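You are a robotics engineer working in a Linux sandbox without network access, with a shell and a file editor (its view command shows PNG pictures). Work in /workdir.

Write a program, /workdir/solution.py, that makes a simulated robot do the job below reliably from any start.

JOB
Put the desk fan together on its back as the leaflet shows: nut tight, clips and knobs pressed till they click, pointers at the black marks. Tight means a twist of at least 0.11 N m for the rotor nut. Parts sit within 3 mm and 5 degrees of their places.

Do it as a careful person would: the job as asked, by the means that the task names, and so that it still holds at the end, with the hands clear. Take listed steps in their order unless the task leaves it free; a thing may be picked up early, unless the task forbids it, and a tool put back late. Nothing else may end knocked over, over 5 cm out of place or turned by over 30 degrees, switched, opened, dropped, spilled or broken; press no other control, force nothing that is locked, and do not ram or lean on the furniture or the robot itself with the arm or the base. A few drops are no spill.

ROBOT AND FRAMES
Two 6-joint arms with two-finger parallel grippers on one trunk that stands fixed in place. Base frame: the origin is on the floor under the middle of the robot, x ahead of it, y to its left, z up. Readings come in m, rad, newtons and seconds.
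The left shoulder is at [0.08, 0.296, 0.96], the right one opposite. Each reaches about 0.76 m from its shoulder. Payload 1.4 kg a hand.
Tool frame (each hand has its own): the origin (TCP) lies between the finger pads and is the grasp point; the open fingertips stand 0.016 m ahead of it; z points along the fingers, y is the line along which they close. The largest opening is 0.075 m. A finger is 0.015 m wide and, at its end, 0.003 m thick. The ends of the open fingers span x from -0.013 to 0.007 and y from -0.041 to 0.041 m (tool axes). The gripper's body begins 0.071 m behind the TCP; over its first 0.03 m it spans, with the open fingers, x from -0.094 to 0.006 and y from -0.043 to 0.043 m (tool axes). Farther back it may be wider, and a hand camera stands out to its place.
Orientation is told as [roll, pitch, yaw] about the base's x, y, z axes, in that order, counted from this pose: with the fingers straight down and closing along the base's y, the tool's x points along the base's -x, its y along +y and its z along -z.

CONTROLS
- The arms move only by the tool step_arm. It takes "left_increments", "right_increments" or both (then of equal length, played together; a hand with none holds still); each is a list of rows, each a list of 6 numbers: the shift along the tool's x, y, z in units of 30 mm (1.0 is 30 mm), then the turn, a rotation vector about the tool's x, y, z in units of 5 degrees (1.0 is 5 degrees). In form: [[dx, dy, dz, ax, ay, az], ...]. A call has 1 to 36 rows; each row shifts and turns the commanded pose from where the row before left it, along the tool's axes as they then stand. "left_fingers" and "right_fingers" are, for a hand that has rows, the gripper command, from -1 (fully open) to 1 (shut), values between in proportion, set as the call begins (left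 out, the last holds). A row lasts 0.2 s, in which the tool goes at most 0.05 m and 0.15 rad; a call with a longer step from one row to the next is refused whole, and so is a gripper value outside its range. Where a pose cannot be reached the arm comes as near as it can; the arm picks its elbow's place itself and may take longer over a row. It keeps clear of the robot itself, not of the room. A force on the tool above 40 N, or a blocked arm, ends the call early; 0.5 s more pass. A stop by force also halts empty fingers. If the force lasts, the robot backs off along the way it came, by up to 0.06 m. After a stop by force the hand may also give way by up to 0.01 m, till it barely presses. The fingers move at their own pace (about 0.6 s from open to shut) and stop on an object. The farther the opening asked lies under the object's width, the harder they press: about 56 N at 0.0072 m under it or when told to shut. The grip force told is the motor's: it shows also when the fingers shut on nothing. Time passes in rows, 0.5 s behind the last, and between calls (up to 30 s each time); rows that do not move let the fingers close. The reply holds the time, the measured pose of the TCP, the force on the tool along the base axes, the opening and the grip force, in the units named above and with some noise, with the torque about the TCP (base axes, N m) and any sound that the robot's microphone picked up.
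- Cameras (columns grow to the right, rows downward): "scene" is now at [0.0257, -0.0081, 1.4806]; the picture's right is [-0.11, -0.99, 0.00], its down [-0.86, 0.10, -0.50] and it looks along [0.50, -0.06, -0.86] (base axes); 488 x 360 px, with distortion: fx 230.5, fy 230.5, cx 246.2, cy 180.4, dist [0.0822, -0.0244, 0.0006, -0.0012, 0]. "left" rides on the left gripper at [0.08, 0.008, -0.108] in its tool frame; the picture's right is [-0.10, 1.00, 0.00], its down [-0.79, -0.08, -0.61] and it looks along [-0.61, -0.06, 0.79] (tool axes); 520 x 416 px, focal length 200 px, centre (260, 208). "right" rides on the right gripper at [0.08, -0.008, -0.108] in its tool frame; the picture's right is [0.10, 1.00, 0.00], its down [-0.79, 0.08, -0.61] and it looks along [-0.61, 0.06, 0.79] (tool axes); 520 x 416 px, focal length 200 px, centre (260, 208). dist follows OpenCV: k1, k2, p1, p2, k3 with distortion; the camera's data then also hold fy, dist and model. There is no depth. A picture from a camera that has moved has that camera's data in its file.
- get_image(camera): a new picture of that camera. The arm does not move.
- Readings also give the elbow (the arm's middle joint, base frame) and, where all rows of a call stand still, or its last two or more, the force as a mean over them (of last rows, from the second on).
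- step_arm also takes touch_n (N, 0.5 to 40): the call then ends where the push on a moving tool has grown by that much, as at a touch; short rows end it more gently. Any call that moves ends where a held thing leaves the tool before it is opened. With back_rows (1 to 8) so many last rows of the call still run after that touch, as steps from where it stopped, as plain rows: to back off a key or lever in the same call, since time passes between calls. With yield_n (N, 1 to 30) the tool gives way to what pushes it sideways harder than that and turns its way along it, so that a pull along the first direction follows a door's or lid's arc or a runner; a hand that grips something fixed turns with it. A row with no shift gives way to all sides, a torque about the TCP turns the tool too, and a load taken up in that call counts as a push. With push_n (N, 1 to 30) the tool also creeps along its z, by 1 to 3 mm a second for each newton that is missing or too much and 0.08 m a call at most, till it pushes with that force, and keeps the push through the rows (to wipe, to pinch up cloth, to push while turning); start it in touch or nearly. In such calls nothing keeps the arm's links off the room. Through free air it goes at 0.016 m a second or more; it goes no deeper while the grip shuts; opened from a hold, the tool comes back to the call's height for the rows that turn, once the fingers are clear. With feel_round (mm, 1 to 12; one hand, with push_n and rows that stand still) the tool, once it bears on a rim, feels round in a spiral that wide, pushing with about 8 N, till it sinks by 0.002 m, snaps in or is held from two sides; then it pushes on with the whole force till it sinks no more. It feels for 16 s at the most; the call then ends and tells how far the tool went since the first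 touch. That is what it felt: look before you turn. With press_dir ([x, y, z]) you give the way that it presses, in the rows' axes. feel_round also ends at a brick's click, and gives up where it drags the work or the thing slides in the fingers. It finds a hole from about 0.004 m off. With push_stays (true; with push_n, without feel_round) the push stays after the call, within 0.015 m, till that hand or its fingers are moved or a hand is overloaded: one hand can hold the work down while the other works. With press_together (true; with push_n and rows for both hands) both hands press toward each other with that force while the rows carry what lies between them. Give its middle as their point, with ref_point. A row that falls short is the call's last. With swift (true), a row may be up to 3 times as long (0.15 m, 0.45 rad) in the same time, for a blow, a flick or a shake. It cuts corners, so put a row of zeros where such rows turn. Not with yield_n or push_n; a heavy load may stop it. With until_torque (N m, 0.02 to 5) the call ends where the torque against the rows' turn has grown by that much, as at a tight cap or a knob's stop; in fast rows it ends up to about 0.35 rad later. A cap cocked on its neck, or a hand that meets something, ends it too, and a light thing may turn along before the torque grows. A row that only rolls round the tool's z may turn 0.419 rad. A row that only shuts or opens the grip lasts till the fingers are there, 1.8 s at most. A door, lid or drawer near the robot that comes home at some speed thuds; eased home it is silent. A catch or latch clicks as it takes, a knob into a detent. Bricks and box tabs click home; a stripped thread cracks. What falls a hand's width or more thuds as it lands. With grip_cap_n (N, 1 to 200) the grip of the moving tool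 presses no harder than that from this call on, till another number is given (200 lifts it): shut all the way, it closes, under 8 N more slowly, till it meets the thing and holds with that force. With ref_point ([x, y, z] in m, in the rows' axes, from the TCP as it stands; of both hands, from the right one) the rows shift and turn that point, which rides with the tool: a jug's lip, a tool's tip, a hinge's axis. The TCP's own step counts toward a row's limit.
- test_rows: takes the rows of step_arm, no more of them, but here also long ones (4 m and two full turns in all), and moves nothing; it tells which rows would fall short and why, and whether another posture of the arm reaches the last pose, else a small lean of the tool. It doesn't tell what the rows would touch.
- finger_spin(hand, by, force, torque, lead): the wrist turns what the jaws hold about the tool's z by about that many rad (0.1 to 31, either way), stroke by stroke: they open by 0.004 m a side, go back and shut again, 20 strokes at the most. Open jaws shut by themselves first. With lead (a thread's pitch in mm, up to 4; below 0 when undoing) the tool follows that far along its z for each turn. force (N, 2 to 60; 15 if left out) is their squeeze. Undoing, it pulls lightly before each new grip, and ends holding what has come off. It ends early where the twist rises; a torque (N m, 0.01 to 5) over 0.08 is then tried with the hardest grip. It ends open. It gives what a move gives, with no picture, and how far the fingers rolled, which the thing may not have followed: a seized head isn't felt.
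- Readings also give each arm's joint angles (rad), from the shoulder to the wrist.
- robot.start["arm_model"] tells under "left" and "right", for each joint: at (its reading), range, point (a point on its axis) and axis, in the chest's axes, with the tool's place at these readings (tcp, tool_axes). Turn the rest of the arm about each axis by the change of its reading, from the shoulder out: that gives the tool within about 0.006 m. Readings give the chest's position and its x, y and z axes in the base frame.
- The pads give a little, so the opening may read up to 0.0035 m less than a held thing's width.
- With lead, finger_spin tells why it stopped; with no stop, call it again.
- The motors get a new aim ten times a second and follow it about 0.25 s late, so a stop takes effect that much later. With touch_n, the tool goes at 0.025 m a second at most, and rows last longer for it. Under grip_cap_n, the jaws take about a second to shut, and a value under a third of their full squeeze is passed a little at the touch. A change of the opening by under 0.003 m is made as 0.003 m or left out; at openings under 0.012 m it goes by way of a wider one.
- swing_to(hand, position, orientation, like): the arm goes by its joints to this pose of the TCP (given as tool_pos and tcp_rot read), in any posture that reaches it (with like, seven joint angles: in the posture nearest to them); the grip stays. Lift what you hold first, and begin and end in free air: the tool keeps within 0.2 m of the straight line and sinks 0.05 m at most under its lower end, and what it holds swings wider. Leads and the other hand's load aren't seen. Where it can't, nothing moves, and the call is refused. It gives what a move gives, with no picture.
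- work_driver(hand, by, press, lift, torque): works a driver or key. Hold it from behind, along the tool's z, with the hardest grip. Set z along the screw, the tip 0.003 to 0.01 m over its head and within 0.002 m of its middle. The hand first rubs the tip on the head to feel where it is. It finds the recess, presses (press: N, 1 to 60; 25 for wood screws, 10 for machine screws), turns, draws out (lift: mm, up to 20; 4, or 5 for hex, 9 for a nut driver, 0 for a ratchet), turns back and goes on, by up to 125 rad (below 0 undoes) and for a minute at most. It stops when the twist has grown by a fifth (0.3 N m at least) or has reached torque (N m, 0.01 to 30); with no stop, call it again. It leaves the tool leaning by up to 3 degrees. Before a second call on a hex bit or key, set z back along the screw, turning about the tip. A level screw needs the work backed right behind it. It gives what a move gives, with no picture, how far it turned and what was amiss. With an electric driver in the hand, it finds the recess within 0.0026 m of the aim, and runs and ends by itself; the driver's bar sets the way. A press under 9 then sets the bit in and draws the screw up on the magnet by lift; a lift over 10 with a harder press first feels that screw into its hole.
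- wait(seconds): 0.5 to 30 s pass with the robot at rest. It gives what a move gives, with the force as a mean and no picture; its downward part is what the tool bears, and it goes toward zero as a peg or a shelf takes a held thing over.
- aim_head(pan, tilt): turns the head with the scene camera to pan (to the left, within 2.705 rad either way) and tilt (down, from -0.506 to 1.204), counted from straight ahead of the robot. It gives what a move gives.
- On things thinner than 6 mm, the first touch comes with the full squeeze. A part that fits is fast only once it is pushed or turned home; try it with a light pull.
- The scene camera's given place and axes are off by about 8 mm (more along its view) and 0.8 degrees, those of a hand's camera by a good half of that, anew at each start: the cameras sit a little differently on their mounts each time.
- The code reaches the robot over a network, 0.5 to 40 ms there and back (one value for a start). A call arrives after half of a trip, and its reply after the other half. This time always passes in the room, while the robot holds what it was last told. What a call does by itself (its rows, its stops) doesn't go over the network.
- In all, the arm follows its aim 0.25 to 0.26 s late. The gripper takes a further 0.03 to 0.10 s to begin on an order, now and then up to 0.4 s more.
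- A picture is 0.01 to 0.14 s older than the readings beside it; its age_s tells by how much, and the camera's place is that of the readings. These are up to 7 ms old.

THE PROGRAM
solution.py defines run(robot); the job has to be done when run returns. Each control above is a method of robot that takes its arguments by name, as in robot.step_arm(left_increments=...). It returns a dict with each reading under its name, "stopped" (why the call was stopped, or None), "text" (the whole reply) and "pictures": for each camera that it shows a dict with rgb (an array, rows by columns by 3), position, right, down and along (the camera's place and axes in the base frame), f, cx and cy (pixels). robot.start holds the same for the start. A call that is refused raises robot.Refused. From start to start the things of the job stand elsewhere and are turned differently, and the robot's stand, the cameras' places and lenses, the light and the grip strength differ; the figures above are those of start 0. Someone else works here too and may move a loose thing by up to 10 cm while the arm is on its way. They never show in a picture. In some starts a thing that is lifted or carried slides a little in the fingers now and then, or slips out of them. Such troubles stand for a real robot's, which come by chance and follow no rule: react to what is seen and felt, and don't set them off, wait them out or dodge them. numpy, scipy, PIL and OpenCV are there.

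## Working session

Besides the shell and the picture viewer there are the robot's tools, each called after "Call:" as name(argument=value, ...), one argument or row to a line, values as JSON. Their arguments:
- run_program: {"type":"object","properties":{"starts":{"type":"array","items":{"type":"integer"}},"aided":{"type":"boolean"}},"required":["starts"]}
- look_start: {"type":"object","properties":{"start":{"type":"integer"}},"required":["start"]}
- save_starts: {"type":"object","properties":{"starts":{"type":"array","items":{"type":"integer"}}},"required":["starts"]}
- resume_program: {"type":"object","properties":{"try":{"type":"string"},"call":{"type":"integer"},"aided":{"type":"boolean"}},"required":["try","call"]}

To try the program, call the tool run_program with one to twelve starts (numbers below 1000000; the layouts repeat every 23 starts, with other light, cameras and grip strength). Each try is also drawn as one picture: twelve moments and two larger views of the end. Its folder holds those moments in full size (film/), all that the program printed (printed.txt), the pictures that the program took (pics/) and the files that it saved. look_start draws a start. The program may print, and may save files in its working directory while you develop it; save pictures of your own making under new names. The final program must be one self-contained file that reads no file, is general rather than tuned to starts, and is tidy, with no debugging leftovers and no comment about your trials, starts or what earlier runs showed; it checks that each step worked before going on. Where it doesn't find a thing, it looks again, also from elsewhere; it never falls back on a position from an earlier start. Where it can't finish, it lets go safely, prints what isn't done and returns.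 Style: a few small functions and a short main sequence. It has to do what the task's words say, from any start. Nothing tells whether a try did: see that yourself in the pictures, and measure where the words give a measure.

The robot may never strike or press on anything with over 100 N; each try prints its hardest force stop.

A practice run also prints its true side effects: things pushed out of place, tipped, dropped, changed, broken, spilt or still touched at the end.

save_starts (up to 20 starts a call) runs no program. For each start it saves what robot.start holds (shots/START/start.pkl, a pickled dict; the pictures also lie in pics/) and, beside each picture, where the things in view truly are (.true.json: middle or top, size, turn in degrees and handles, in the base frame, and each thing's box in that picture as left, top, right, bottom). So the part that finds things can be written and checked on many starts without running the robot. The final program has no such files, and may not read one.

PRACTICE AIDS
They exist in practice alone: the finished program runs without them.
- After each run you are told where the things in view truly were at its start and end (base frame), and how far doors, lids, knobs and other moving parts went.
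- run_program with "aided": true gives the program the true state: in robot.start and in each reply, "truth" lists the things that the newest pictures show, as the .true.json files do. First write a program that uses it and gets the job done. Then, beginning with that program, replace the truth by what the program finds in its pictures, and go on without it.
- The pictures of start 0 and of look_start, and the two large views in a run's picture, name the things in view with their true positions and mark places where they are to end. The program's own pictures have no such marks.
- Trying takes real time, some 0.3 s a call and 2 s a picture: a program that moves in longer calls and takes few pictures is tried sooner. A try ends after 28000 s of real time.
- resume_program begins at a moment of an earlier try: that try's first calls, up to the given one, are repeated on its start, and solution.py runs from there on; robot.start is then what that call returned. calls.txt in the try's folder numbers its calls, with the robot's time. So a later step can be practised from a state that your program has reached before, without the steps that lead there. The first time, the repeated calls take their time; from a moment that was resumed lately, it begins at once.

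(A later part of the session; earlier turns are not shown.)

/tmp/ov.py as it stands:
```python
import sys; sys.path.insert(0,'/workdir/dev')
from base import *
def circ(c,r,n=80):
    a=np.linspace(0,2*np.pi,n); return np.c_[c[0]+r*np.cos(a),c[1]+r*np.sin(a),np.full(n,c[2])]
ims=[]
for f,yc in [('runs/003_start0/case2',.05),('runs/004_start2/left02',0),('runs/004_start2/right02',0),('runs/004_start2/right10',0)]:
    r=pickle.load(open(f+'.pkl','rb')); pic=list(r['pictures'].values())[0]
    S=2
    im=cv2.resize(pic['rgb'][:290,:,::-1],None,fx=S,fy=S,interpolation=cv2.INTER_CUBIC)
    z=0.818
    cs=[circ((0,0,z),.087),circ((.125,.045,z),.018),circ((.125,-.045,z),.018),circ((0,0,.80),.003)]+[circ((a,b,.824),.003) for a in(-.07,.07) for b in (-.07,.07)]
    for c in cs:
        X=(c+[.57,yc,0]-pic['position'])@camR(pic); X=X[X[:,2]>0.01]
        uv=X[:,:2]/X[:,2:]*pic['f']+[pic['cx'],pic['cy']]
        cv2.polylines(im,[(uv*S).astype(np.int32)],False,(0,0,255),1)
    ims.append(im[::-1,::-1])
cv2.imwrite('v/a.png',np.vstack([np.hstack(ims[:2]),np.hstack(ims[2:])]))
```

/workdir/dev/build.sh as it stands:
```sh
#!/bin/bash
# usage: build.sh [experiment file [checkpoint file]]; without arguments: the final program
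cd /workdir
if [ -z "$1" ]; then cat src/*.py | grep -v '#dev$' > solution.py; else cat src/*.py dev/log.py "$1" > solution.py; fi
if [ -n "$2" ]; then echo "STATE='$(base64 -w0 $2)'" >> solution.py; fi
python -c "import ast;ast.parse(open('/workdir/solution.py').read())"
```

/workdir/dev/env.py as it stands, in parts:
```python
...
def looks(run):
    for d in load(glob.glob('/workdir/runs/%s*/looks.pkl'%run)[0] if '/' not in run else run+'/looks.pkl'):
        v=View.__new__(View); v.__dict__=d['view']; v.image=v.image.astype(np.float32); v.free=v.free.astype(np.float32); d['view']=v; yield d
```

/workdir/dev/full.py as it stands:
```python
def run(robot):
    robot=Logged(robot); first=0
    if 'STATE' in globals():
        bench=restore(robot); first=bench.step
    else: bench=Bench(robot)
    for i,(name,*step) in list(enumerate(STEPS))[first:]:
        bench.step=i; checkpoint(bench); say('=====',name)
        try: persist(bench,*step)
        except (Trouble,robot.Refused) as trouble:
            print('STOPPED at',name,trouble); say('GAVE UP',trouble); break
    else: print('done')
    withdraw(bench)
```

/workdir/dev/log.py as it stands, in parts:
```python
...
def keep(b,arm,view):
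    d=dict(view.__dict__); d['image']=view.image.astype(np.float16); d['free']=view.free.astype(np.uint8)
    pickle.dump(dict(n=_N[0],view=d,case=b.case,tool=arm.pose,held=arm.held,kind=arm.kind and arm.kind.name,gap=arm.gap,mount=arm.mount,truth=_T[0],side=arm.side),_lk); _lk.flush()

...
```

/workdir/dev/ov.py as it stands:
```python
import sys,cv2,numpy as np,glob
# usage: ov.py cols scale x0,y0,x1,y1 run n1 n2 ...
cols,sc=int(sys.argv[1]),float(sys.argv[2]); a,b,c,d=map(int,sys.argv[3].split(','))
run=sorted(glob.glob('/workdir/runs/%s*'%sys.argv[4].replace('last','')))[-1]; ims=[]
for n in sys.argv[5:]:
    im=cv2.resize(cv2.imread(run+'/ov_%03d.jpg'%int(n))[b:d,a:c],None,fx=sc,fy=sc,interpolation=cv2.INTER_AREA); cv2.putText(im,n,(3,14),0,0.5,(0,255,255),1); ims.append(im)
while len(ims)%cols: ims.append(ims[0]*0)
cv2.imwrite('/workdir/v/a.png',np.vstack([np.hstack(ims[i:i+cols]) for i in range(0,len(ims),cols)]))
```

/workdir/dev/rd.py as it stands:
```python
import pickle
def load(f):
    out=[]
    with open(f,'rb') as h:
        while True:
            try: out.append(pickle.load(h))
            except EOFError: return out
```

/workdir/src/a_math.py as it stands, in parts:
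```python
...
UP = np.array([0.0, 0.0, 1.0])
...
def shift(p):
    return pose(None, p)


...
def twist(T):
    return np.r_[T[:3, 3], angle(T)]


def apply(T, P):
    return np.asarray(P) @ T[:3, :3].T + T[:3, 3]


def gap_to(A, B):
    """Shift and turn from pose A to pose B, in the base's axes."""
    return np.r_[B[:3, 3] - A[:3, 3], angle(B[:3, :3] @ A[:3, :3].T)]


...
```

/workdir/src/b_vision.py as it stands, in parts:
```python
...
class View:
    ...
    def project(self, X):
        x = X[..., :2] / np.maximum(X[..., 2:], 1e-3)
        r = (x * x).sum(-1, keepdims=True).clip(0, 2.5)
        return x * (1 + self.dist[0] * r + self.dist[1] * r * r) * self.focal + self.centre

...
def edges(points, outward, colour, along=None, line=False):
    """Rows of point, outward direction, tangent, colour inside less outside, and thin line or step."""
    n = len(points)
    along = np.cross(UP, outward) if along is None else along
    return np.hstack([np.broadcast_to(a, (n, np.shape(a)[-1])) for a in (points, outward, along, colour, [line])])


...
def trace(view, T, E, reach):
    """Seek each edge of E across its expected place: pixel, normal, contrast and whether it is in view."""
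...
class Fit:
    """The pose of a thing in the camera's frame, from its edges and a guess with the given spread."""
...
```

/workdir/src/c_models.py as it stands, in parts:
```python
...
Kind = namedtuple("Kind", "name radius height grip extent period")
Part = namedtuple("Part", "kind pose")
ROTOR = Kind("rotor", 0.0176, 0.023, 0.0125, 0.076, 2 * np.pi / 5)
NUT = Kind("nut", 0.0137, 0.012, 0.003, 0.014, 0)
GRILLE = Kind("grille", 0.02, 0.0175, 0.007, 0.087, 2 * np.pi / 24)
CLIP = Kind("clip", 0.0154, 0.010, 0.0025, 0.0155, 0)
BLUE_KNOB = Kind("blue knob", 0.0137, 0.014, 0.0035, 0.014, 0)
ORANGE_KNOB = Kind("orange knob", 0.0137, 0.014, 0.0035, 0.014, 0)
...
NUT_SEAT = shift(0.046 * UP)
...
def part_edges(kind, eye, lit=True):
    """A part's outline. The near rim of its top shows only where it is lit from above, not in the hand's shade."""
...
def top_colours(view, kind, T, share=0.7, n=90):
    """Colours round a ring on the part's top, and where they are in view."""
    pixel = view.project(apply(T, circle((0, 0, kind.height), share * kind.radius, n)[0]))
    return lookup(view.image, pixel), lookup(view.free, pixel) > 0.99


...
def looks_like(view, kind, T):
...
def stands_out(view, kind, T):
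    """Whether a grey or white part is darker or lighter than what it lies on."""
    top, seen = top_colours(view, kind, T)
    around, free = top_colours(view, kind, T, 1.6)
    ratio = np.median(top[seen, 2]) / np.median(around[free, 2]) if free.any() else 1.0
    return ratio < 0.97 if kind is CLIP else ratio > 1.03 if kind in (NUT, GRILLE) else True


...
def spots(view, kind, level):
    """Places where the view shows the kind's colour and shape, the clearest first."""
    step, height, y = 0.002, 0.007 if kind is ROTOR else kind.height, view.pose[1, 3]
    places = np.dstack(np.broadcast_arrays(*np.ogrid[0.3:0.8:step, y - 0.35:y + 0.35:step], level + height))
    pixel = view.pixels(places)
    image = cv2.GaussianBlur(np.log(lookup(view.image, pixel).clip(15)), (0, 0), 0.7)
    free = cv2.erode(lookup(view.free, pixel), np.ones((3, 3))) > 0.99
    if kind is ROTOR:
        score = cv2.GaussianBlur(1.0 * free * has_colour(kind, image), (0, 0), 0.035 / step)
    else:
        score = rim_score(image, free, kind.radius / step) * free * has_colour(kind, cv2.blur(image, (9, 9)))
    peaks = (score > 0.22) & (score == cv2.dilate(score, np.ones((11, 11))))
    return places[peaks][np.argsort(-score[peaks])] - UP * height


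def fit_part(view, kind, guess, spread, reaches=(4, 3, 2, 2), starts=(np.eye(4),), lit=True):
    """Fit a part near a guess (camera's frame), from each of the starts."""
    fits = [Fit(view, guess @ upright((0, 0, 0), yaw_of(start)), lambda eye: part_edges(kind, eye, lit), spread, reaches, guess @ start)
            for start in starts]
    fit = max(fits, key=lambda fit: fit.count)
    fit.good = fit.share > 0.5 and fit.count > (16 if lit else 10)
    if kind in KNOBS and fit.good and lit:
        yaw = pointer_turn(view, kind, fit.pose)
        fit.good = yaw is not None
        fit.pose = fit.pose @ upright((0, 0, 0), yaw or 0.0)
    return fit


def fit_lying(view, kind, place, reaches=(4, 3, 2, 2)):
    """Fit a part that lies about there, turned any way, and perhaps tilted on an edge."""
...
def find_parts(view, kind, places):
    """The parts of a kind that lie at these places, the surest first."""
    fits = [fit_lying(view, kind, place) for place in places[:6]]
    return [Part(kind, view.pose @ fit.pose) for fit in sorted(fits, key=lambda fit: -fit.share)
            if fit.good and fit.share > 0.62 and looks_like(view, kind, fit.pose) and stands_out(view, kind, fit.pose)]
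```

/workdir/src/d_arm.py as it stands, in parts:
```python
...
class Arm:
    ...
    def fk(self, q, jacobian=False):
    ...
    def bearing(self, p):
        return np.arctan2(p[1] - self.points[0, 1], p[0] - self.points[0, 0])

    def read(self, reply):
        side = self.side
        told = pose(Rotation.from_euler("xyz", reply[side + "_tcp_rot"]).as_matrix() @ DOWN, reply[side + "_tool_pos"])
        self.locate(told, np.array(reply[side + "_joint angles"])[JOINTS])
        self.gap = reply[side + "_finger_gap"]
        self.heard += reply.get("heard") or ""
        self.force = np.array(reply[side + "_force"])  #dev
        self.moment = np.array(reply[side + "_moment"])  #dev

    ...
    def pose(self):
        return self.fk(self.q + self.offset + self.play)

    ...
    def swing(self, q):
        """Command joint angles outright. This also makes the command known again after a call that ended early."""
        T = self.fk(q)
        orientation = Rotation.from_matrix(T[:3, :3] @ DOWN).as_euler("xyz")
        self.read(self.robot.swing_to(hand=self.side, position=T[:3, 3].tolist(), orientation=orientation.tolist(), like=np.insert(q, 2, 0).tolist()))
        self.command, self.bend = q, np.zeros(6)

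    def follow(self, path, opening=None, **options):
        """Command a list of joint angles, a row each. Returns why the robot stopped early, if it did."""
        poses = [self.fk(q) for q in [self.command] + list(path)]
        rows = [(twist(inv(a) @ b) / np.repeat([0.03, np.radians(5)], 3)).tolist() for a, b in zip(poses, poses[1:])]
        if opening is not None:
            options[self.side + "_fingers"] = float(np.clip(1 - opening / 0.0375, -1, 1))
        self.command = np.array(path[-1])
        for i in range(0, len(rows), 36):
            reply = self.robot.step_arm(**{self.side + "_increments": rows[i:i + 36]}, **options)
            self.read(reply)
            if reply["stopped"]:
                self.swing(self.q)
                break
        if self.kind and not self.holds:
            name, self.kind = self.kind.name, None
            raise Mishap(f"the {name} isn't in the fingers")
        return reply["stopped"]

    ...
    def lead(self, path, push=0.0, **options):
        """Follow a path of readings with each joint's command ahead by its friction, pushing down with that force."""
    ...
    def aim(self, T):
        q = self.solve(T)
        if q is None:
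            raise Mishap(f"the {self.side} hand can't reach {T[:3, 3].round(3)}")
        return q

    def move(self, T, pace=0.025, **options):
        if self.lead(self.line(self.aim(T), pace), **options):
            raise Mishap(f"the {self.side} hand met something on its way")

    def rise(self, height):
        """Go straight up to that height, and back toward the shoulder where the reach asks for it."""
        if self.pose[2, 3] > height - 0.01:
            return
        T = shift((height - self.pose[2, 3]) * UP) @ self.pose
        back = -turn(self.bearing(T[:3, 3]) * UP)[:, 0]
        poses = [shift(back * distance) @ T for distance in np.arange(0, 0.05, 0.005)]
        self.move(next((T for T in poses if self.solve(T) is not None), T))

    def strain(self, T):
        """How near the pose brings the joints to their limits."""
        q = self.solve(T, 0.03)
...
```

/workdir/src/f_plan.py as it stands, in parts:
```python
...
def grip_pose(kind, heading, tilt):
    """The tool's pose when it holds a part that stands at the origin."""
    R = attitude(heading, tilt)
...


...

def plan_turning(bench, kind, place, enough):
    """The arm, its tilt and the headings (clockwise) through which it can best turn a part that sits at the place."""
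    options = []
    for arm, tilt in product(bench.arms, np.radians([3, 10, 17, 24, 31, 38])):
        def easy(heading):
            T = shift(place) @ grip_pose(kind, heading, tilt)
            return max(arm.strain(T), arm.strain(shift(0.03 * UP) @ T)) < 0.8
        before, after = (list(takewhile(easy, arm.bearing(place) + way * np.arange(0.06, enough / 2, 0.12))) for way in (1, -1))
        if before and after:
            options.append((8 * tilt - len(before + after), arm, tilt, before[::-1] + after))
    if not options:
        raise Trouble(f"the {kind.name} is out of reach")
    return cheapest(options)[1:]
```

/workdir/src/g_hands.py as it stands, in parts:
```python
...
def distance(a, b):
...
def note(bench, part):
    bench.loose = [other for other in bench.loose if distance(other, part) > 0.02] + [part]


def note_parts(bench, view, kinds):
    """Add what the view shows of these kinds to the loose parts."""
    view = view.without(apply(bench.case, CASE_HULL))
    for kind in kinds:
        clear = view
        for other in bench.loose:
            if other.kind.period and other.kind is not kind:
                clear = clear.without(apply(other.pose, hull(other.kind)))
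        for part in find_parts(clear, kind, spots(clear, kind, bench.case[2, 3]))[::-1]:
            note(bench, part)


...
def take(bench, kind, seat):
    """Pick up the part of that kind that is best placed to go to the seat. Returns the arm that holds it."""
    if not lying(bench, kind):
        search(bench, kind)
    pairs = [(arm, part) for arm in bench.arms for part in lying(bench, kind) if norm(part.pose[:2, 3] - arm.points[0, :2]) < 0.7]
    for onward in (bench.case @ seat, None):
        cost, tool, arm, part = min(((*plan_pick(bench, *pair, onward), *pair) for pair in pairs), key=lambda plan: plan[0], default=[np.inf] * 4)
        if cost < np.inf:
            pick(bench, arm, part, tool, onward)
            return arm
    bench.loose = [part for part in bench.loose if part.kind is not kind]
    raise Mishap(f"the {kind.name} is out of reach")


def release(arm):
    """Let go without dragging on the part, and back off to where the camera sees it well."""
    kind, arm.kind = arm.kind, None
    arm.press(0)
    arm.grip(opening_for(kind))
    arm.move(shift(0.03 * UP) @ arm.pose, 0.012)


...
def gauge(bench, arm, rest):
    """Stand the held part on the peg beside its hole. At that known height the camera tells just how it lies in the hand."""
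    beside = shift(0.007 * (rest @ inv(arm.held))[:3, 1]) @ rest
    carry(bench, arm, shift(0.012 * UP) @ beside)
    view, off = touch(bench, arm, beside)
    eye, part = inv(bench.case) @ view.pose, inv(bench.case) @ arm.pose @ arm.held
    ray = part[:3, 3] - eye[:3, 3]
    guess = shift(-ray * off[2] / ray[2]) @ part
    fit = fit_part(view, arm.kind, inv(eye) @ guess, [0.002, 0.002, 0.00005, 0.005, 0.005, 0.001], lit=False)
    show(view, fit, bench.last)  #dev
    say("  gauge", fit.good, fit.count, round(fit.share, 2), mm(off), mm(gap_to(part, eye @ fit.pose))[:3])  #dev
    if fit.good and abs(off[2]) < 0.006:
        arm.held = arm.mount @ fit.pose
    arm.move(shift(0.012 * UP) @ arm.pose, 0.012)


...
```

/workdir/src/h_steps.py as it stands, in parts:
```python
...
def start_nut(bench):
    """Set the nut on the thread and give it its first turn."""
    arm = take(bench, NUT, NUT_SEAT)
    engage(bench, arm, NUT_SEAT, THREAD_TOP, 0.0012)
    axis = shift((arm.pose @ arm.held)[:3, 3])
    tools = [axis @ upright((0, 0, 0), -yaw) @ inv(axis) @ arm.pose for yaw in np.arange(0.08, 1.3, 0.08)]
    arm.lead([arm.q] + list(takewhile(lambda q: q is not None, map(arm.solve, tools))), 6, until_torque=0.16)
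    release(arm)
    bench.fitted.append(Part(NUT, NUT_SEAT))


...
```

```bash
cd /workdir && cat $(ls -d runs/* | tail -1)/dbg.txt | cut -c1-260
```

```text
0 ===== survey
7  survey right True True 272 0.93 [582.4 -56.7 750.8   0.    0.   -2.9]
9  survey right True True 311 0.97 [571.3 -54.3 747.1   0.    0.    0.5]
11  survey right True True 268 0.92 [572.8 -56.  744.7   0.    0.    0.1]
15  survey left True True 313 0.91 [573.3 -57.1 745.5   0.    0.   -0.1]
17  survey left True True 293 0.87 [572.7 -54.3 743.3   0.    0.   -0.1]
19  survey left True True 209 0.9 [572.1 -53.5 743.6   0.    0.    0. ]
19  loose nut [719 115 746   0   0] blue knob [699 137 749   0   0] grille [ 648 -276  745    0    0] clip [ 512 -336  746    0    0] clip [ 513 -206  745    0    0] clip [ 497 -272  747    0    0] rotor [651 162 745   0   0] nut [536  98 746   0   0] clip [49
19 ===== rotor
19 drag right 7 7 [ -91.5    0.    62.  -124.3  124.3    6.2]
33  case [-4.3  0.8  1.5  0.   0.   1.6]
36 pick rotor left 1.66 [650.7 159.  744.3  -0.7  -0.6  53.7] [-0. 33.]
38   refit True 97 0.68 [-0.5 -0.7  2.1 -0.   0.3  0.4]
40   gap 0.0338 [-4.6  1.6  1.3] [-2.4 -0.  -1.8]
43   hold False True 73 72 0.65 [ 1.6  0.1  0.5  0.  -0.1 -0.2]
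45   hold False True 76 72 0.67 [-0.  -0.1  0.   0.1 -0.1 -0.2]
50   peck 0 [-1.2  0.8 -8.5] [ 1.8 -0.5  3.6] TRUE [ -2  -4 -10] t1 y1
57   examine True 73 0.51 [-0.7  0.5  2.1 -0.5 -0.3  0.1] TRUE [-1 -4  0] t0 y0
57 ===== nut
60 pick nut left 0.76 [534.6  95.  749.6  -0.   -0.    0. ] [-0. 24.]
62   refit True 56 0.88 [-0.8 -0.2  0.2 -0.   0.2 -0. ]
64   gap 0.0262 [-0.2  0.3  2.8] [-0.1 -0.4 -0.4]
67   hold False True 30 30 0.94 [ 0.6  0.1  1.2 -0.   0.2  0. ]
69   hold False True 28 29 0.88 [-0.2  0.1  0.3 -0.   0.1  0. ]
73   gauge True 17 0.52 [ 1.1 -2.7  2.2] [ 2.1 -1.8 -2.2]
79   peck 0 [-0.1  0.3 -2.6] [ 4.9 -4.   4.4] TRUE [ 0 -1 -2] t0 y-105
82 MISHAP the left hand can't reach [ 0.482 -0.048  0.851]
86 MISHAP the nut is out of reach
90   search left None 0
92   search left (0.44, 0.28, 0.24, 0, 15) 0
94   search left (0.48, 0.12, 0.23, -35, 15) 0
96   search left (0.52, 0.27, 0.16, 0, 20) 0
98   search left (0.5, 0.4, 0.17, 10, 15) 0
100   search left (0.58, 0.2, 0.16, -10, 28) 1
100 MISHAP the nut is out of reach
104   search left None 0
106   search left (0.44, 0.28, 0.24, 0, 15) 0
108   search left (0.48, 0.12, 0.23, -35, 15) 0
110   search left (0.52, 0.27, 0.16, 0, 20) 0
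112   search left (0.5, 0.4, 0.17, 10, 15) 0
114   search left (0.58, 0.2, 0.16, -10, 28) 0
116   search left (0.42, 0.3, 0.15, 0, 3) 0
118   search left (0.42, 0.15, 0.15, -25, 3) 0
119   search right None 0
122   search right (0.44, 0.28, 0.24, 0, 15) 0
124   search right (0.48, 0.12, 0.23, -35, 15) 0
126   search right (0.52, 0.27, 0.16, 0, 20) 0
128   search right (0.5, 0.4, 0.17, 10, 15) 0
130   search right (0.58, 0.2, 0.16, -10, 28) 0
132   search right (0.42, 0.3, 0.15, 0, 3) 0
134   search right (0.42, 0.15, 0.15, -25, 3) 0
134 GAVE UP no nut is to be seen
```

```bash
cd /workdir && python dev/ov.py 2 0.8 380,480,1200,1100 last 38 57
```

```text
(no output)
```

View /workdir/v/a.png

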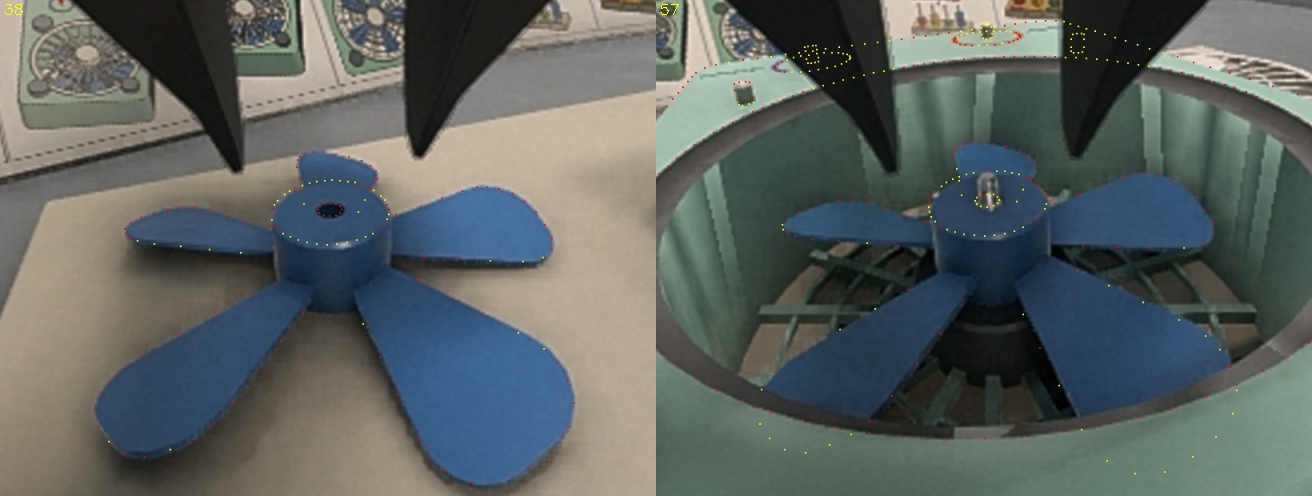

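```bash
cd /workdir && cat > dev/ed.py <<'EOF'
import glob
def _f(k): return glob.glob('/workdir/src/%s_*.py'%k)[0] if len(k)==1 else k
def sub(f,a,b,n=1):
    f=_f(f); s=open(f).read(); assert s.count(a)>=1,(f,a); open(f,'w').write(s.replace(a,b) if n==0 else s.replace(a,b,n))
def cut(f,a,b,new):
    f=_f(f); s=open(f).read(); i=s.index(a); j=s.index(b,i+1) if b else len(s); open(f,'w').write(s[:i]+new+s[j:])
EOF
python - <<'EOF'
exec(open('dev/ed.py').read())
cut('c','BLADE = ','\n\n\n','''BLADE = np.array([[21.7, -8.7, 7.1], [41.3, -15.6, 5.3], [60.3, -22.4, 4], [70.1, -18.5, 4.7], [74.3, -7.3, 7.4],
                  [74.4, 4.3, 9.9], [67.9, 11.3, 11.5], [60.3, 13.3, 11.8], [42.3, 11, 11.1], [21.9, 8.6, 10.5]]) / 1000''')
sub('c','fit.good = fit.share > 0.5 and','fit.good = fit.share > (0.4 if kind is ROTOR else 0.5) and')
sub('c','''    peaks = (score > 0.22) &''','''    peaks = (score > 0.22) & (norm(places - view.pose[:3, 3], axis=2) < 0.47) &''')
sub('d','''    def rise(self, height):''','''    def rise(self, height, pace=0.025):''')
sub('d','''is not None), T))''','''is not None), T), pace)''')
sub('g','''    arm.move(shift(0.03 * UP) @ arm.pose, 0.012)''','''    arm.rise(arm.pose[2, 3] + 0.03, 0.012)''')
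sub('g','''arm.move(shift(0.012 * UP) @ arm.pose, 0.012)''','''arm.rise(arm.pose[2, 3] + 0.012, 0.012)''',0)
sub('g','''if distance(other, part) > 0.02] + [part]''','''if distance(other, part) > part.kind.extent + 0.005] + [part]''')
sub('g','''        for part in find_parts(clear, kind, spots(clear, kind, bench.case[2, 3]))[::-1]:''','''        places = [place for place in spots(clear, kind, bench.case[2, 3]) if any(arm.may_reach(place) for arm in bench.arms)]
        for part in find_parts(clear, kind, places)[::-1]:''')
sub('g','if norm(part.pose[:2, 3] - arm.points[0, :2]) < 0.7]','if arm.may_reach(part.pose[:3, 3])]')
sub('d','''    def read(self''','''    def may_reach(self, p):
        return norm(p[:2] - self.points[0, :2]) < 0.7

    def read(self''')
sub('f','''        def easy(heading):
            T = shift(place) @ grip_pose(kind, heading, tilt)
            return max(arm.strain(T), arm.strain(shift(0.03 * UP) @ T)) < 0.8
        before, after = (list(takewhile(easy, arm.bearing(place) + way * np.arange(0.06, enough / 2, 0.12))) for way in (1, -1))
''','''        sides = [arm.bearing(place) + way * np.arange(0.06, enough / 2, 0.12) for way in (1, -1)]
        before, after = (list(takewhile(lambda heading: easy(arm, shift(place) @ grip_pose(kind, heading, tilt)), side)) for side in sides)
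''')
sub('f','''def plan_turning(''','''def easy(arm, T):
    """Whether the arm can work at the tool pose T and back off from it."""
    return max(arm.strain(T), arm.strain(shift(0.03 * UP) @ T)) < 0.8


def plan_turning(''')
sub('h','''    arm.lead([arm.q] + list(takewhile(lambda q: q is not None, map(arm.solve, tools))), 6, until_torque=0.16)
    release(arm)
    bench.fitted.append(Part(NUT, NUT_SEAT))
''','''    arm.lead([arm.q] + [arm.aim(T) for T in takewhile(lambda T: easy(arm, T), tools)], 6, until_torque=0.16)
    bench.fitted.append(Part(NUT, NUT_SEAT))
    release(arm)
''')
EOF
dev/build.sh dev/full.py runs/028_start1/ck_57.pkl
```

```text
(no output)
```

Call:
resume_program(
  try="028_start1",
  call=57,
  aided=true,
)

```text
start 1: the program ran to its end; ended at 573 s after 251 calls; force stops 0; side effects: bf grille is still touched; picture: runs/029_start1/film.png
truly, at the start (base frame, m): fan rotor middle [0.649, 0.161, 0.76], turned -90.0 degrees; front grille middle [0.645, -0.27, 0.758], turned -90.0 degrees; rotor nut middle [0.535, 0.1, 0.755], turned 180.0 degrees; grille clip middle [0.51, -0.2, 0.754], turned 180.0 degrees; grille clip middle [0.495, -0.265, 0.754], turned 180.0 degrees; grille clip middle [0.51, -0.33, 0.754], turned 180.0 degrees; grille clip middle [0.49, 0.16, 0.754], turned 180.0 degrees; speed knob middle [0.535, 0.225, 0.756], turned -55.0 degrees; timer knob middle [0.483, 0.241, 0.756], turned -122.0 degrees; room door lever middle [0.338, -0.734, 1.021], turned to -0.0 degrees (shut 0.0, open 40.0); yellow t-shirt middle [0.593, 0.41, 0.792], its own corners (two of the hem, then the upper outer ends) [[0.704, 0.435, 0.795], [0.701, 0.36, 0.789], [0.621, 0.343, 0.791], [0.624, 0.473, 0.792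]], the middle of its top edge [0.705, 0.412, 0.791], 27% lying open; desk fan case middle [0.595, -0.05, 0.786], turned -90.0 degrees
truly, at the end (base frame, m): fan rotor middle [0.631, -0.214, 0.782], turned -4.0 degrees; front grille middle [0.609, -0.259, 0.827], turned -89.0 degrees; rotor nut middle [0.628, -0.213, 0.802], turned -107.0 degrees; grille clip middle [0.536, -0.32, 0.754], turned 57.0 degrees; grille clip middle [0.497, -0.287, 0.754], turned 148.0 degrees; grille clip middle [0.508, -0.334, 0.754], turned 175.0 degrees; grille clip middle [0.49, 0.159, 0.754], turned 180.0 degrees; speed knob middle [0.535, 0.224, 0.756], turned -55.0 degrees; timer knob middle [0.483, 0.24, 0.756], turned -122.0 degrees; desk fan case middle [0.629, -0.188, 0.786], turned -3.0 degrees; drying board middle [0.595, -0.051, 0.744], turned -90.0 degrees; yellow t-shirt middle [0.593, 0.41, 0.792], its own corners (two of the hem, then the upper outer ends) [[0.704, 0.435, 0.795], [0.701, 0.36, 0.789], [0.621, 0.343, 0.791], [0.624, 0.473, 0.792]], the middle of its top edge [0.705, 0.412, 0.791], 27% lying open; folded t-shirt middle [0.613, 0.402, 0.771], turned -89.0 degrees; leaflet middle [0.989, -0.275, 0.873], turned -90.0 degrees; folded t-shirt middle [0.611, 0.405, 0.75], turned -91.0 degrees
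truly, parts that move: room door lever turns from 0 (shut) to 40 (open) degrees: -0 at the start, -0 to -0 on the way, -0 at the end
Trying again: the nut isn't to be seen on the thread.
Trying again: the nut isn't to be seen on the thread.
Trying again: the nut isn't to be seen on the thread.
Trying again: the nut isn't to be seen on the thread.
Trying again: the nut isn't to be seen on the thread.
STOPPED at grille row 1 steps farther than a row can; nothing moved
The right hand stays where it is: row 1 steps farther than a row can; nothing moved.
```

```bash
cd /workdir; cat $(ls -d runs/* | tail -1)/dbg.txt | cut -c1-200
```

```text
57 ===== nut
60 pick nut left 0.76 [535.   94.7 748.9   0.    0.   -0. ] [ 0. 24.]
62   refit True 54 0.84 [-0.7 -0.5  0.5 -0.   0.   0. ]
64   gap 0.0261 [-0.4  0.1  0.5] [-1.1 -0.7 -0.8]
67   hold False True 29 28 0.91 [ 1.4  0.1  1.3  0.   0.1 -0. ]
69   hold False True 29 30 0.91 [-0.1 -0.   0.2  0.   0.  -0. ]
73   gauge True 21 0.66 [ 0.6 -3.2  2. ] [ 1.9 -1.7 -2. ]
79   peck 0 [-0.3  0.2 -2.7] [ 1.5 -0.3  2.9] TRUE [ 0 -1 -2] t0 y-105
83 turning right 26 10.0
89   examine False 27 0.42 [ 0.3  0.1  3.2 -0.   0.  -0. ] TRUE [ 0 -1  4] t0 y-159
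89 MISHAP the nut isn't to be seen on the thread
93 turning right 26 10.0
97   examine True 33 0.52 [ 0.3  0.   3.5 -0.  -0.  -0. ] TRUE [ 0 -1  4] t0 y-159
107   examine False 32 0.5 [ 0.2  0.   2.8 -0.   0.  -0. ] TRUE [ 0 -1  4] t0 y29
107 MISHAP the nut isn't to be seen on the thread
111 turning right 26 10.0
115   examine False 31 0.48 [ 0.2  0.   3.  -0.   0.  -0. ] TRUE [ 0 -1  4] t0 y29
115 MISHAP the nut isn't to be seen on the thread
119 turning right 26 10.0
123   examine False 28 0.44 [ 0.1 -0.   2.6 -0.   0.  -0. ] TRUE [ 0 -1  4] t0 y29
123 MISHAP the nut isn't to be seen on the thread
127 turning right 26 10.0
131   examine True 35 0.55 [ 0.2 -0.1  3.2 -0.   0.  -0.2] TRUE [ 0 -1  4] t0 y29
141   examine True 33 0.52 [ 0.1 -0.1  2.4 -0.  -0.  -0. ] TRUE [ 0 -1  3] t0 y-142
151   examine False 32 0.5 [ 0.1 -0.   2.  -0.  -0.  -0. ] TRUE [0 0 3] t0 y47
151 MISHAP the nut isn't to be seen on the thread
155 turning right 26 10.0
159   examine True 42 0.66 [ 0.4 -0.   2.4  0.   0.  -1.2] TRUE [0 0 3] t0 y47
169   examine True 38 0.59 [ 0.3 -0.   1.6 -0.   0.  -0.8] TRUE [0 0 2] t0 y-124
179   examine True 42 0.66 [ 0.1 -0.2  2.   0.   0.  -2.6] TRUE [ 0 -1  2] t0 y63
189   examine True 37 0.58 [ 0.4 -0.   1.1  0.   0.  -2. ] TRUE [ 0 -1  2] t0 y-109
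199   examine True 37 0.58 [ 0.3 -0.   0.1 -0.   0.   0. ] TRUE [ 0 -1  1] t0 y79
209   examine True 33 0.52 [ 0.4  0.  -0.4 -0.   0.  -0. ] TRUE [0 0 1] t0 y-93
219   examine True 39 0.61 [ 0.  -0.2 -0.4  0.  -0.   0.1] TRUE [0 1 0] t0 y95
229   examine True 42 0.66 [ 0.3 -0.1 -1.  -0.   0.   0. ] TRUE [0 0 0] t0 y-75
239   examine True 38 0.59 [ 0.2 -0.1 -1.5 -0.   0.  -0. ] TRUE [ 0  0 -1] t0 y111
249   examine True 36 0.56 [ 0.2 -0.1 -2.1 -0.   0.  -0. ] TRUE [ 0  1 -1] t0 y-61
253 STOPPED stopped in row 7 (right hand): the torque grew by the amount asked; the commanded pose is now the measured one
260   examine True 37 0.58 [ 0.2 -0.1 -2.1 -0.   0.   0. ] TRUE [ 0  0 -1] t0 y-104
264 STOPPED stopped in row 3 (right hand): the torque grew by the amount asked; the commanded pose is now the measured one
271   examine True 35 0.54 [ 0.2 -0.1 -2.3 -0.   0.   0. ] TRUE [ 0  0 -1] t0 y-105
271 ===== grille
271 drag right 19 19 [  0.   91.5  62.   -0.  157.1   0. ]
285  case [-1.8  1.5  1.5  0.   0.   0.8]
287 pick grille right 1.29 [ 651.9 -277.1  745.4   -0.1   -0.6   -0.5] [-0. 33.]
289   refit True 138 0.82 [-1.4  0.3  0.  -0.3 -0.3  0.1]
291   gap 0.0386 [-1.1  0.3  2.3] [-0.8 -0.5 -0.4]
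295   hold False True 105 104 0.8 [-0.4  0.   0.2 -0.   0.1  0. ]
297   hold False True 100 99 0.76 [ 0.  -0.  -0.1 -0.   0.  -0. ]
302   peck 0 [-1.1  2.4 -1.2] [1.5 0.2 3.5] TRUE [ 0  2 -2] t2 y-60
302 GAVE UP row 1 steps farther than a row can; nothing moved
306   hold True True 25 80 0.62 [-1.5 -0.4  0.7  0.6 -6.3 -0.3]
```

```bash
cd /workdir && python - <<'EOF'
import cv2,numpy as np
ims=[]
for n,box in ((62,(640,620,920,900)),(73,(640,580,920,860)),(89,(640,620,920,900)),(249,(640,620,920,900))):
    im=cv2.imread('runs/029_start1/ov_%03d.jpg'%n)[box[1]:box[3],box[0]:box[2]]
    ims.append(cv2.resize(im,None,fx=1.3,fy=1.3,interpolation=cv2.INTER_CUBIC))
cv2.imwrite('v/a.png',np.hstack(ims))
EOF
```

```text
(no output)
```

View /workdir/v/a.png

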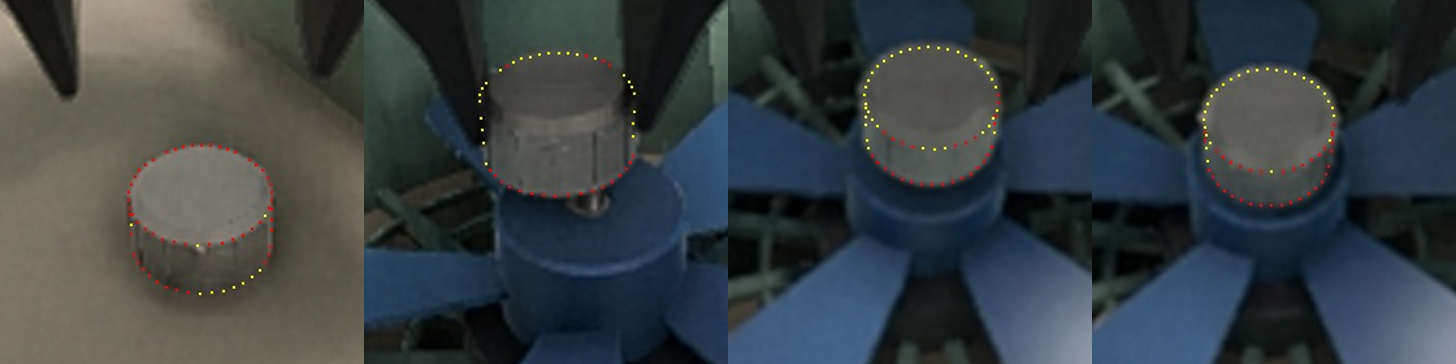

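```bash
cd /workdir && python - <<'EOF'
exec(open('dev/ed.py').read())
cut('d','        poses = [self.fk(q) for q in [self.command] + list(path)]','        if self.kind and not','''        steps = [self.command]
        for q in path:
            span = gap_to(self.fk(steps[-1]), self.fk(q))
            steps += list(np.linspace(steps[-1], q, int(max(norm(span[:3]) / 0.045, norm(span[3:]) / 0.14)) + 2)[1:])
        poses = [self.fk(q) for q in steps]
        rows = [(twist(inv(a) @ b) / np.repeat([0.03, np.radians(5)], 3)).tolist() for a, b in zip(poses, poses[1:])]
        if opening is not None:
            options[self.side + "_fingers"] = float(np.clip(1 - opening / 0.0375, -1, 1))
        for i in range(0, len(rows), 36):
            reply = self.robot.step_arm(**{self.side + "_increments": rows[i:i + 36]}, **options)
            self.command = steps[min(i + 36, len(rows))]
            self.read(reply)
            if reply["stopped"]:
                self.swing(self.q)
                break
''')
sub('dev/log.py',"side=arm.side)","side=arm.side,play=arm.play,offset=arm.offset,q=arm.q,bend=arm.bend,fitted=[(p.kind.name,p.pose) for p in b.fitted])")
EOF
cat > dev/size.py <<'EOF'
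exec(open('/workdir/dev/env.py').read())
def score(kind,cases,sz=0.0001):
    tot=0;n=0
    for v,T in cases:
        f=Fit(v,T,lambda eye:part_edges(kind,eye),[0.001,0.001,sz,0.003,0.003,0.001],(4,3,2,2))
        p,nn,c,seen=trace(v,f.pose,f.edges,2)
        miss=((v.project(apply(f.pose,f.edges[:,:3]))-p)*nn).sum(1)
        tot+=(np.exp(-miss**2/0.4)*(c>0)).sum(); n+=seen.sum()
    return tot/n
def table(kind,cases,rs,hs):
    print(kind.name,len(cases),'h:',hs)
    for r in rs: print(r,[round(score(kind._replace(radius=r/1000,height=h/1000),cases),2) for h in hs])
EOF
python - <<'EOF'
exec(open('/workdir/dev/size.py').read())
cases=[(d['view'],inv(d['view'].pose)@d['case']@NUT_SEAT) for d in looks('029') if d['n'] in (249,260,271)]
table(NUT,cases,[13.7,13.9,14.1,14.3,14.5],[11.5,12,12.5,13,13.5])
EOF
```

```text
nut 3 h: [11.5, 12, 12.5, 13, 13.5]
13.7 [np.float64(0.42), np.float64(0.46), np.float64(0.48), np.float64(0.5), np.float64(0.54)]
13.9 [np.float64(0.47), np.float64(0.53), np.float64(0.58), np.float64(0.63), np.float64(0.66)]
14.1 [np.float64(0.54), np.float64(0.64), np.float64(0.73), np.float64(0.76), np.float64(0.72)]
14.3 [np.float64(0.67), np.float64(0.78), np.float64(0.82), np.float64(0.79), np.float64(0.69)]
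14.5 [np.float64(0.78), np.float64(0.84), np.float64(0.8), np.float64(0.71), np.float64(0.6)]
```

```bash
cd /workdir && python - <<'EOF'
exec(open('dev/ed.py').read())
sub('c','Kind("nut", 0.0137, 0.012, 0.003, 0.014, 0)','Kind("nut", 0.0144, 0.0122, 0.003, 0.0145, 0)')
sub('c','Kind("clip", 0.0154, 0.010, 0.0025, 0.0155, 0)','Kind("clip", 0.0159, 0.010, 0.0025, 0.016, 0)')
sub('c','0.0137, 0.014, 0.0035, 0.014, 0)','0.0142, 0.014, 0.0035, 0.0145, 0)',0)
sub('dev/size.py','round(score(kind._replace(radius=r/1000,height=h/1000),cases),2)','round(float(score(kind._replace(radius=r/1000,height=h/1000),cases)),2)')
EOF
dev/build.sh dev/full.py runs/029_start1/ck_271.pkl
```

```text
(no output)
```

Call:
resume_program(
  try="029_start1",
  call=271,
  aided=true,
)

```text
start 1: the program ran to its end; ended at 738 s after 180 calls; force stops 0; side effects: none; picture: runs/030_start1/film.png
truly, at the start (base frame, m): fan rotor middle [0.649, 0.161, 0.76], turned -90.0 degrees; front grille middle [0.645, -0.27, 0.758], turned -90.0 degrees; rotor nut middle [0.535, 0.1, 0.755], turned 180.0 degrees; grille clip middle [0.51, -0.2, 0.754], turned 180.0 degrees; grille clip middle [0.495, -0.265, 0.754], turned 180.0 degrees; grille clip middle [0.51, -0.33, 0.754], turned 180.0 degrees; grille clip middle [0.49, 0.16, 0.754], turned 180.0 degrees; speed knob middle [0.535, 0.225, 0.756], turned -55.0 degrees; timer knob middle [0.483, 0.241, 0.756], turned -122.0 degrees; room door lever middle [0.338, -0.734, 1.021], turned to -0.0 degrees (shut 0.0, open 40.0); yellow t-shirt middle [0.593, 0.41, 0.792], its own corners (two of the hem, then the upper outer ends) [[0.704, 0.435, 0.795], [0.701, 0.36, 0.789], [0.621, 0.343, 0.791], [0.624, 0.473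, 0.792]], the middle of its top edge [0.705, 0.412, 0.791], 27% lying open; desk fan case middle [0.595, -0.05, 0.786], turned -90.0 degrees
truly, at the end (base frame, m): fan rotor middle [0.521, -0.038, 0.782], turned 1.0 degrees; front grille middle [0.516, -0.038, 0.82], turned -60.0 degrees; rotor nut middle [0.516, -0.038, 0.802], turned -104.0 degrees; grille clip middle [0.445, 0.031, 0.822], turned -149.0 degrees; grille clip middle [0.587, -0.107, 0.822], turned -163.0 degrees; grille clip middle [0.51, -0.33, 0.754], turned 180.0 degrees; grille clip middle [0.585, 0.033, 0.822], turned 179.0 degrees; speed knob middle [0.535, 0.225, 0.756], turned -55.0 degrees; timer knob middle [0.483, 0.241, 0.756], turned -122.0 degrees; yellow t-shirt middle [0.593, 0.41, 0.792], its own corners (two of the hem, then the upper outer ends) [[0.704, 0.435, 0.795], [0.701, 0.36, 0.789], [0.621, 0.343, 0.791], [0.624, 0.473, 0.792]], the middle of its top edge [0.705, 0.412, 0.791], 27% lying open; folded t-shirt middle [0.613, 0.402, 0.771], turned -89.0 degrees; folded t-shirt middle [0.611, 0.405, 0.75], turned -91.0 degrees
truly, parts that move: room door lever turns from 0 (shut) to 40 (open) degrees: -0 at the start, -0 to -0 on the way, -0 at the end
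Trying again: the clip isn't where it was.
Trying again: the clip isn't where it was.
Trying again: the clip isn't where it was.
Trying again: the clip isn't where it was.
Trying again: the clip isn't where it was.
Trying again: the clip isn't where it was.
Trying again: the clip isn't where it was.
STOPPED at clip 4 it failed too often
```

```bash
cd /workdir; cat $(ls -d runs/* | tail -1)/dbg.txt | cut -c1-200
```

```text
271 ===== grille
271 drag right 19 19 [  0.   91.5  62.   -0.  157.1   0. ]
285  case [-0.8  1.2  1.6  0.   0.   0.6]
287 pick grille right 1.29 [ 651.9 -277.5  745.8   -0.4   -0.6   14.5] [-0. 33.]
289   refit True 141 0.84 [-1.2  2.5 -0.4 -0.  -0.3  0.2]
291   gap 0.0386 [-1.8 -0.5  1.4] [ 1.  -0.2 -0.4]
295   hold False True 102 102 0.78 [-0.2 -0.1 -0.   0.   0.  -0.1]
297   hold False True 104 100 0.79 [-0. -0.  0. -0. -0. -0.]
302   peck 0 [-1.6  2.2 -1.4] [-1.3 -0.9  4. ] TRUE [-2  1 -2] t2 y-61
308   peck 1 [-0.5  0.4 -5. ] [-4.2 -1.9  3.1] TRUE [-1  0 -6] t0 y-61
312   examine True 144 0.88 [ 0.3 -0.4  0.3  0.1  0.  -0.4] TRUE [-1  0  0] t0 y-61
312 ===== clip 1
316 pick clip left 2.55 [495.8 156.3 741.3   0.1   0.3   0. ] [-12.  32.]
318   refit True 45 0.7 [ 1.1  0.5 -0.4 -0.1 -0.2  0. ]
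320   gap 0.0291 [-1.9 -0.2  3.1] [0.6 2.1 0.4]
323   hold False True 32 33 0.97 [ 1.4 -0.2 -0.5  0.  -0.5 -0. ]
325   hold False True 33 33 1.0 [ 0.3 -0.1 -0.6  0.  -0.3 -0. ]
330   peck 0 [-4.2  2.1 -0.9] [-6.7  3.7  3.3] TRUE [-2  5  1] t1 y178
335   gauge True 25 0.76 [-8.1  2.2 -2.2] [3.5 3.5 2.2]
341   peck 1 [ 1.5  1.1 -5.6] [-5.4  3.9  2.3] TRUE [ 0  0 -6] t1 y178
343 STOPPED stopped in row 3 (left hand): the arm was blocked; the commanded pose is now the measured one
343 HEARD snap
345   pressed snap [-5.2  2.5 -0.2] [ 1.7  0.9  0.8  0.3 -0.7  0. ]
349   examine True 55 0.86 [-0.1  0.   0.4  0.  -0.   6.3] TRUE [1 0 0] t0 y178
349 ===== clip 2
353 pick clip right 1.8 [ 502.9 -265.5  741.    -0.1    0.2   -0. ] [-0. 24.]
355   refit True 56 0.88 [ 1.2 -1.1  1.2 -0.  -0.2  0. ]
357   gap 0.0291 [ 0.  -0.4  5.6] [ 1.1 -0.7  0.4]
360   hold False True 31 31 1.0 [-0.9  0.1 -0.3  0.  -0.  -0. ]
362   hold False True 26 26 0.84 [ 0.1  0.  -0.   0.  -0.1 -0. ]
367   peck 0 [ 0.8 -0.9 -7.7] [ 0.5 -0.2  4.4] TRUE [ 0  1 -6] t1 y-164
369 HEARD snap
370   pressed snap [-2.4 -1.5 19.7] [ 0.2 -0.8 -1.   1.3  0.6 -0.3]
374   examine True 54 0.84 [ 0.1 -0.   0.1  0.   0.  -6.4] TRUE [0 1 0] t0 y-164
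374 ===== clip 3
377 pick clip right 1.37 [ 517.2 -202.2  740.9   -0.     0.1   -0. ] [-0. 16.]
379   refit True 53 0.82 [ 0.6 -0.5  1.1 -0.  -0.1  0. ]
381   gap 0.0298 [-2.3 -0.2  4.3] [-0.8  0.7  1.8]
384   hold False True 29 29 1.0 [-0.4  0.1 -0.4 -0.  -0.1  0. ]
386   hold False True 28 28 0.97 [ 0.   0.1 -0.1 -0.  -0.1  0. ]
390 HEARD snap
391   peck 0 [ 2.  -2.1 -9.7] [-0.7 -1.2  2.7] TRUE [ 0  0 -7] t0 y-150
392   pressed snap [-0.7 -1.2  2.7] [ 2.  -1.9 -2.1  0.3 -0.2 -0.2]
396   examine True 42 0.66 [ 0.1 -0.   0.2  0.   0.   5.2] TRUE [0 0 0] t0 y-150
396 ===== clip 4
399 pick clip right 1.24 [ 516.2 -333.6  742.7    0.     0.    -0. ] [0. 8.]
401   refit True 49 0.77 [ 0.4 -2.7 -2.6 -0.  -0.1 -0. ]
401 MISHAP the clip isn't where it was
406   search right None 0
408   search right (0.44, 0.28, 0.24, 0, 15) 1
410 MISHAP the clip isn't where it was
414   search right None 0
416   search right (0.44, 0.28, 0.24, 0, 15) 1
418 MISHAP the clip isn't where it was
422   search right None 0
424   search right (0.44, 0.28, 0.24, 0, 15) 1
426 MISHAP the clip isn't where it was
430   search right None 0
432   search right (0.44, 0.28, 0.24, 0, 15) 1
434 MISHAP the clip isn't where it was
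438   search right None 0
440   search right (0.44, 0.28, 0.24, 0, 15) 1
442 MISHAP the clip isn't where it was
446   search right None 0
448   search right (0.44, 0.28, 0.24, 0, 15) 1
450 MISHAP the clip isn't where it was
450 GAVE UP it failed too often
```

```bash
cd /workdir && python dev/ov.py 2 0.45 0,300,1560,1248 last 401 410; python - <<'EOF'
exec(open('/workdir/dev/size.py').read())
for d in looks('030'):
    if d['n'] in (401,410,399):
        v=d['view']
        for place in spots(v,CLIP,0.743)[:3]:
            f=fit_lying(v,CLIP,place)
            c,seen=top_colours(v,CLIP,f.pose); a,fr=top_colours(v,CLIP,f.pose,1.6); lc=np.log(c[seen].clip(1))
            print(d['n'],place,f.good,f.count,round(f.share,2),np.median(c[seen],0),np.median(a[fr],0),np.subtract(*np.percentile(lc[:,1],[75,25])),looks_like(v,CLIP,f.pose),stands_out(v,CLIP,f.pose))
cases=[(d['view'],inv(d['view'].pose)@d['case']@d['fitted'][-1][1]) for d in looks('030') if d['n'] in (349,374,396)]
table(CLIP,cases,[15.5,15.7,15.9,16.1,16.3],[9.5,10,10.5,11])
EOF
```

```text
399 [ 0.516  -0.3344  0.743 ] True 52 0.81 [68.5703 70.6191 71.7861] [131.2671 123.7119 106.5728] 0.1496978998184204 True True
399 [ 0.662  -0.0124  0.743 ] False 19 0.29 [93.2864 95.0312 96.4043] [90.2101 92.3496 91.6212] 0.017051219940185547 True False
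399 [ 0.724  -0.3524  0.743 ] False 19 0.29 [157.6464 148.3438 130.5212] [105.9398 105.7471 102.6689] 0.007893204689025879 True False
401 [ 0.514  -0.3361  0.743 ] True 49 0.77 [53.9144 55.5688 56.3539] [105.5076  99.9844  87.3457] 0.30623817443847656 False True
401 [ 0.482  -0.3541  0.743 ] False 10 0.16 [127.4805 119.7715 104.3571] [82.7834 79.2026 73.0237] 0.20683622360229492 False False
401 [ 0.462  -0.3521  0.743 ] False 10 0.16 [145.3583 135.8496 117.475 ] [107.1031 106.6953  98.4176] 0.20266687870025635 False False
410 [ 0.516  -0.3359  0.743 ] True 53 0.83 [89.0763 90.6685 92.0913] [155.1609 144.3438 126.0514] 0.15784227848052979 False True
410 [ 0.66   -0.0139  0.743 ] False 19 0.29 [113.1014 115.124  116.9868] [108.5676 112.707  112.0835] 0.014231324195861816 True False
410 [ 0.724  -0.3539  0.743 ] False 18 0.28 [190.2449 178.8667 158.2686] [127.9603 126.3584 123.2568] 0.010153055191040039 True False
clip 3 h: [9.5, 10, 10.5, 11]
15.5 [0.59, 0.68, 0.71, 0.62]
15.7 [0.59, 0.64, 0.62, 0.53]
15.9 [0.53, 0.56, 0.53, 0.46]
16.1 [0.47, 0.47, 0.46, 0.41]
16.3 [0.43, 0.41, 0.41, 0.38]
```

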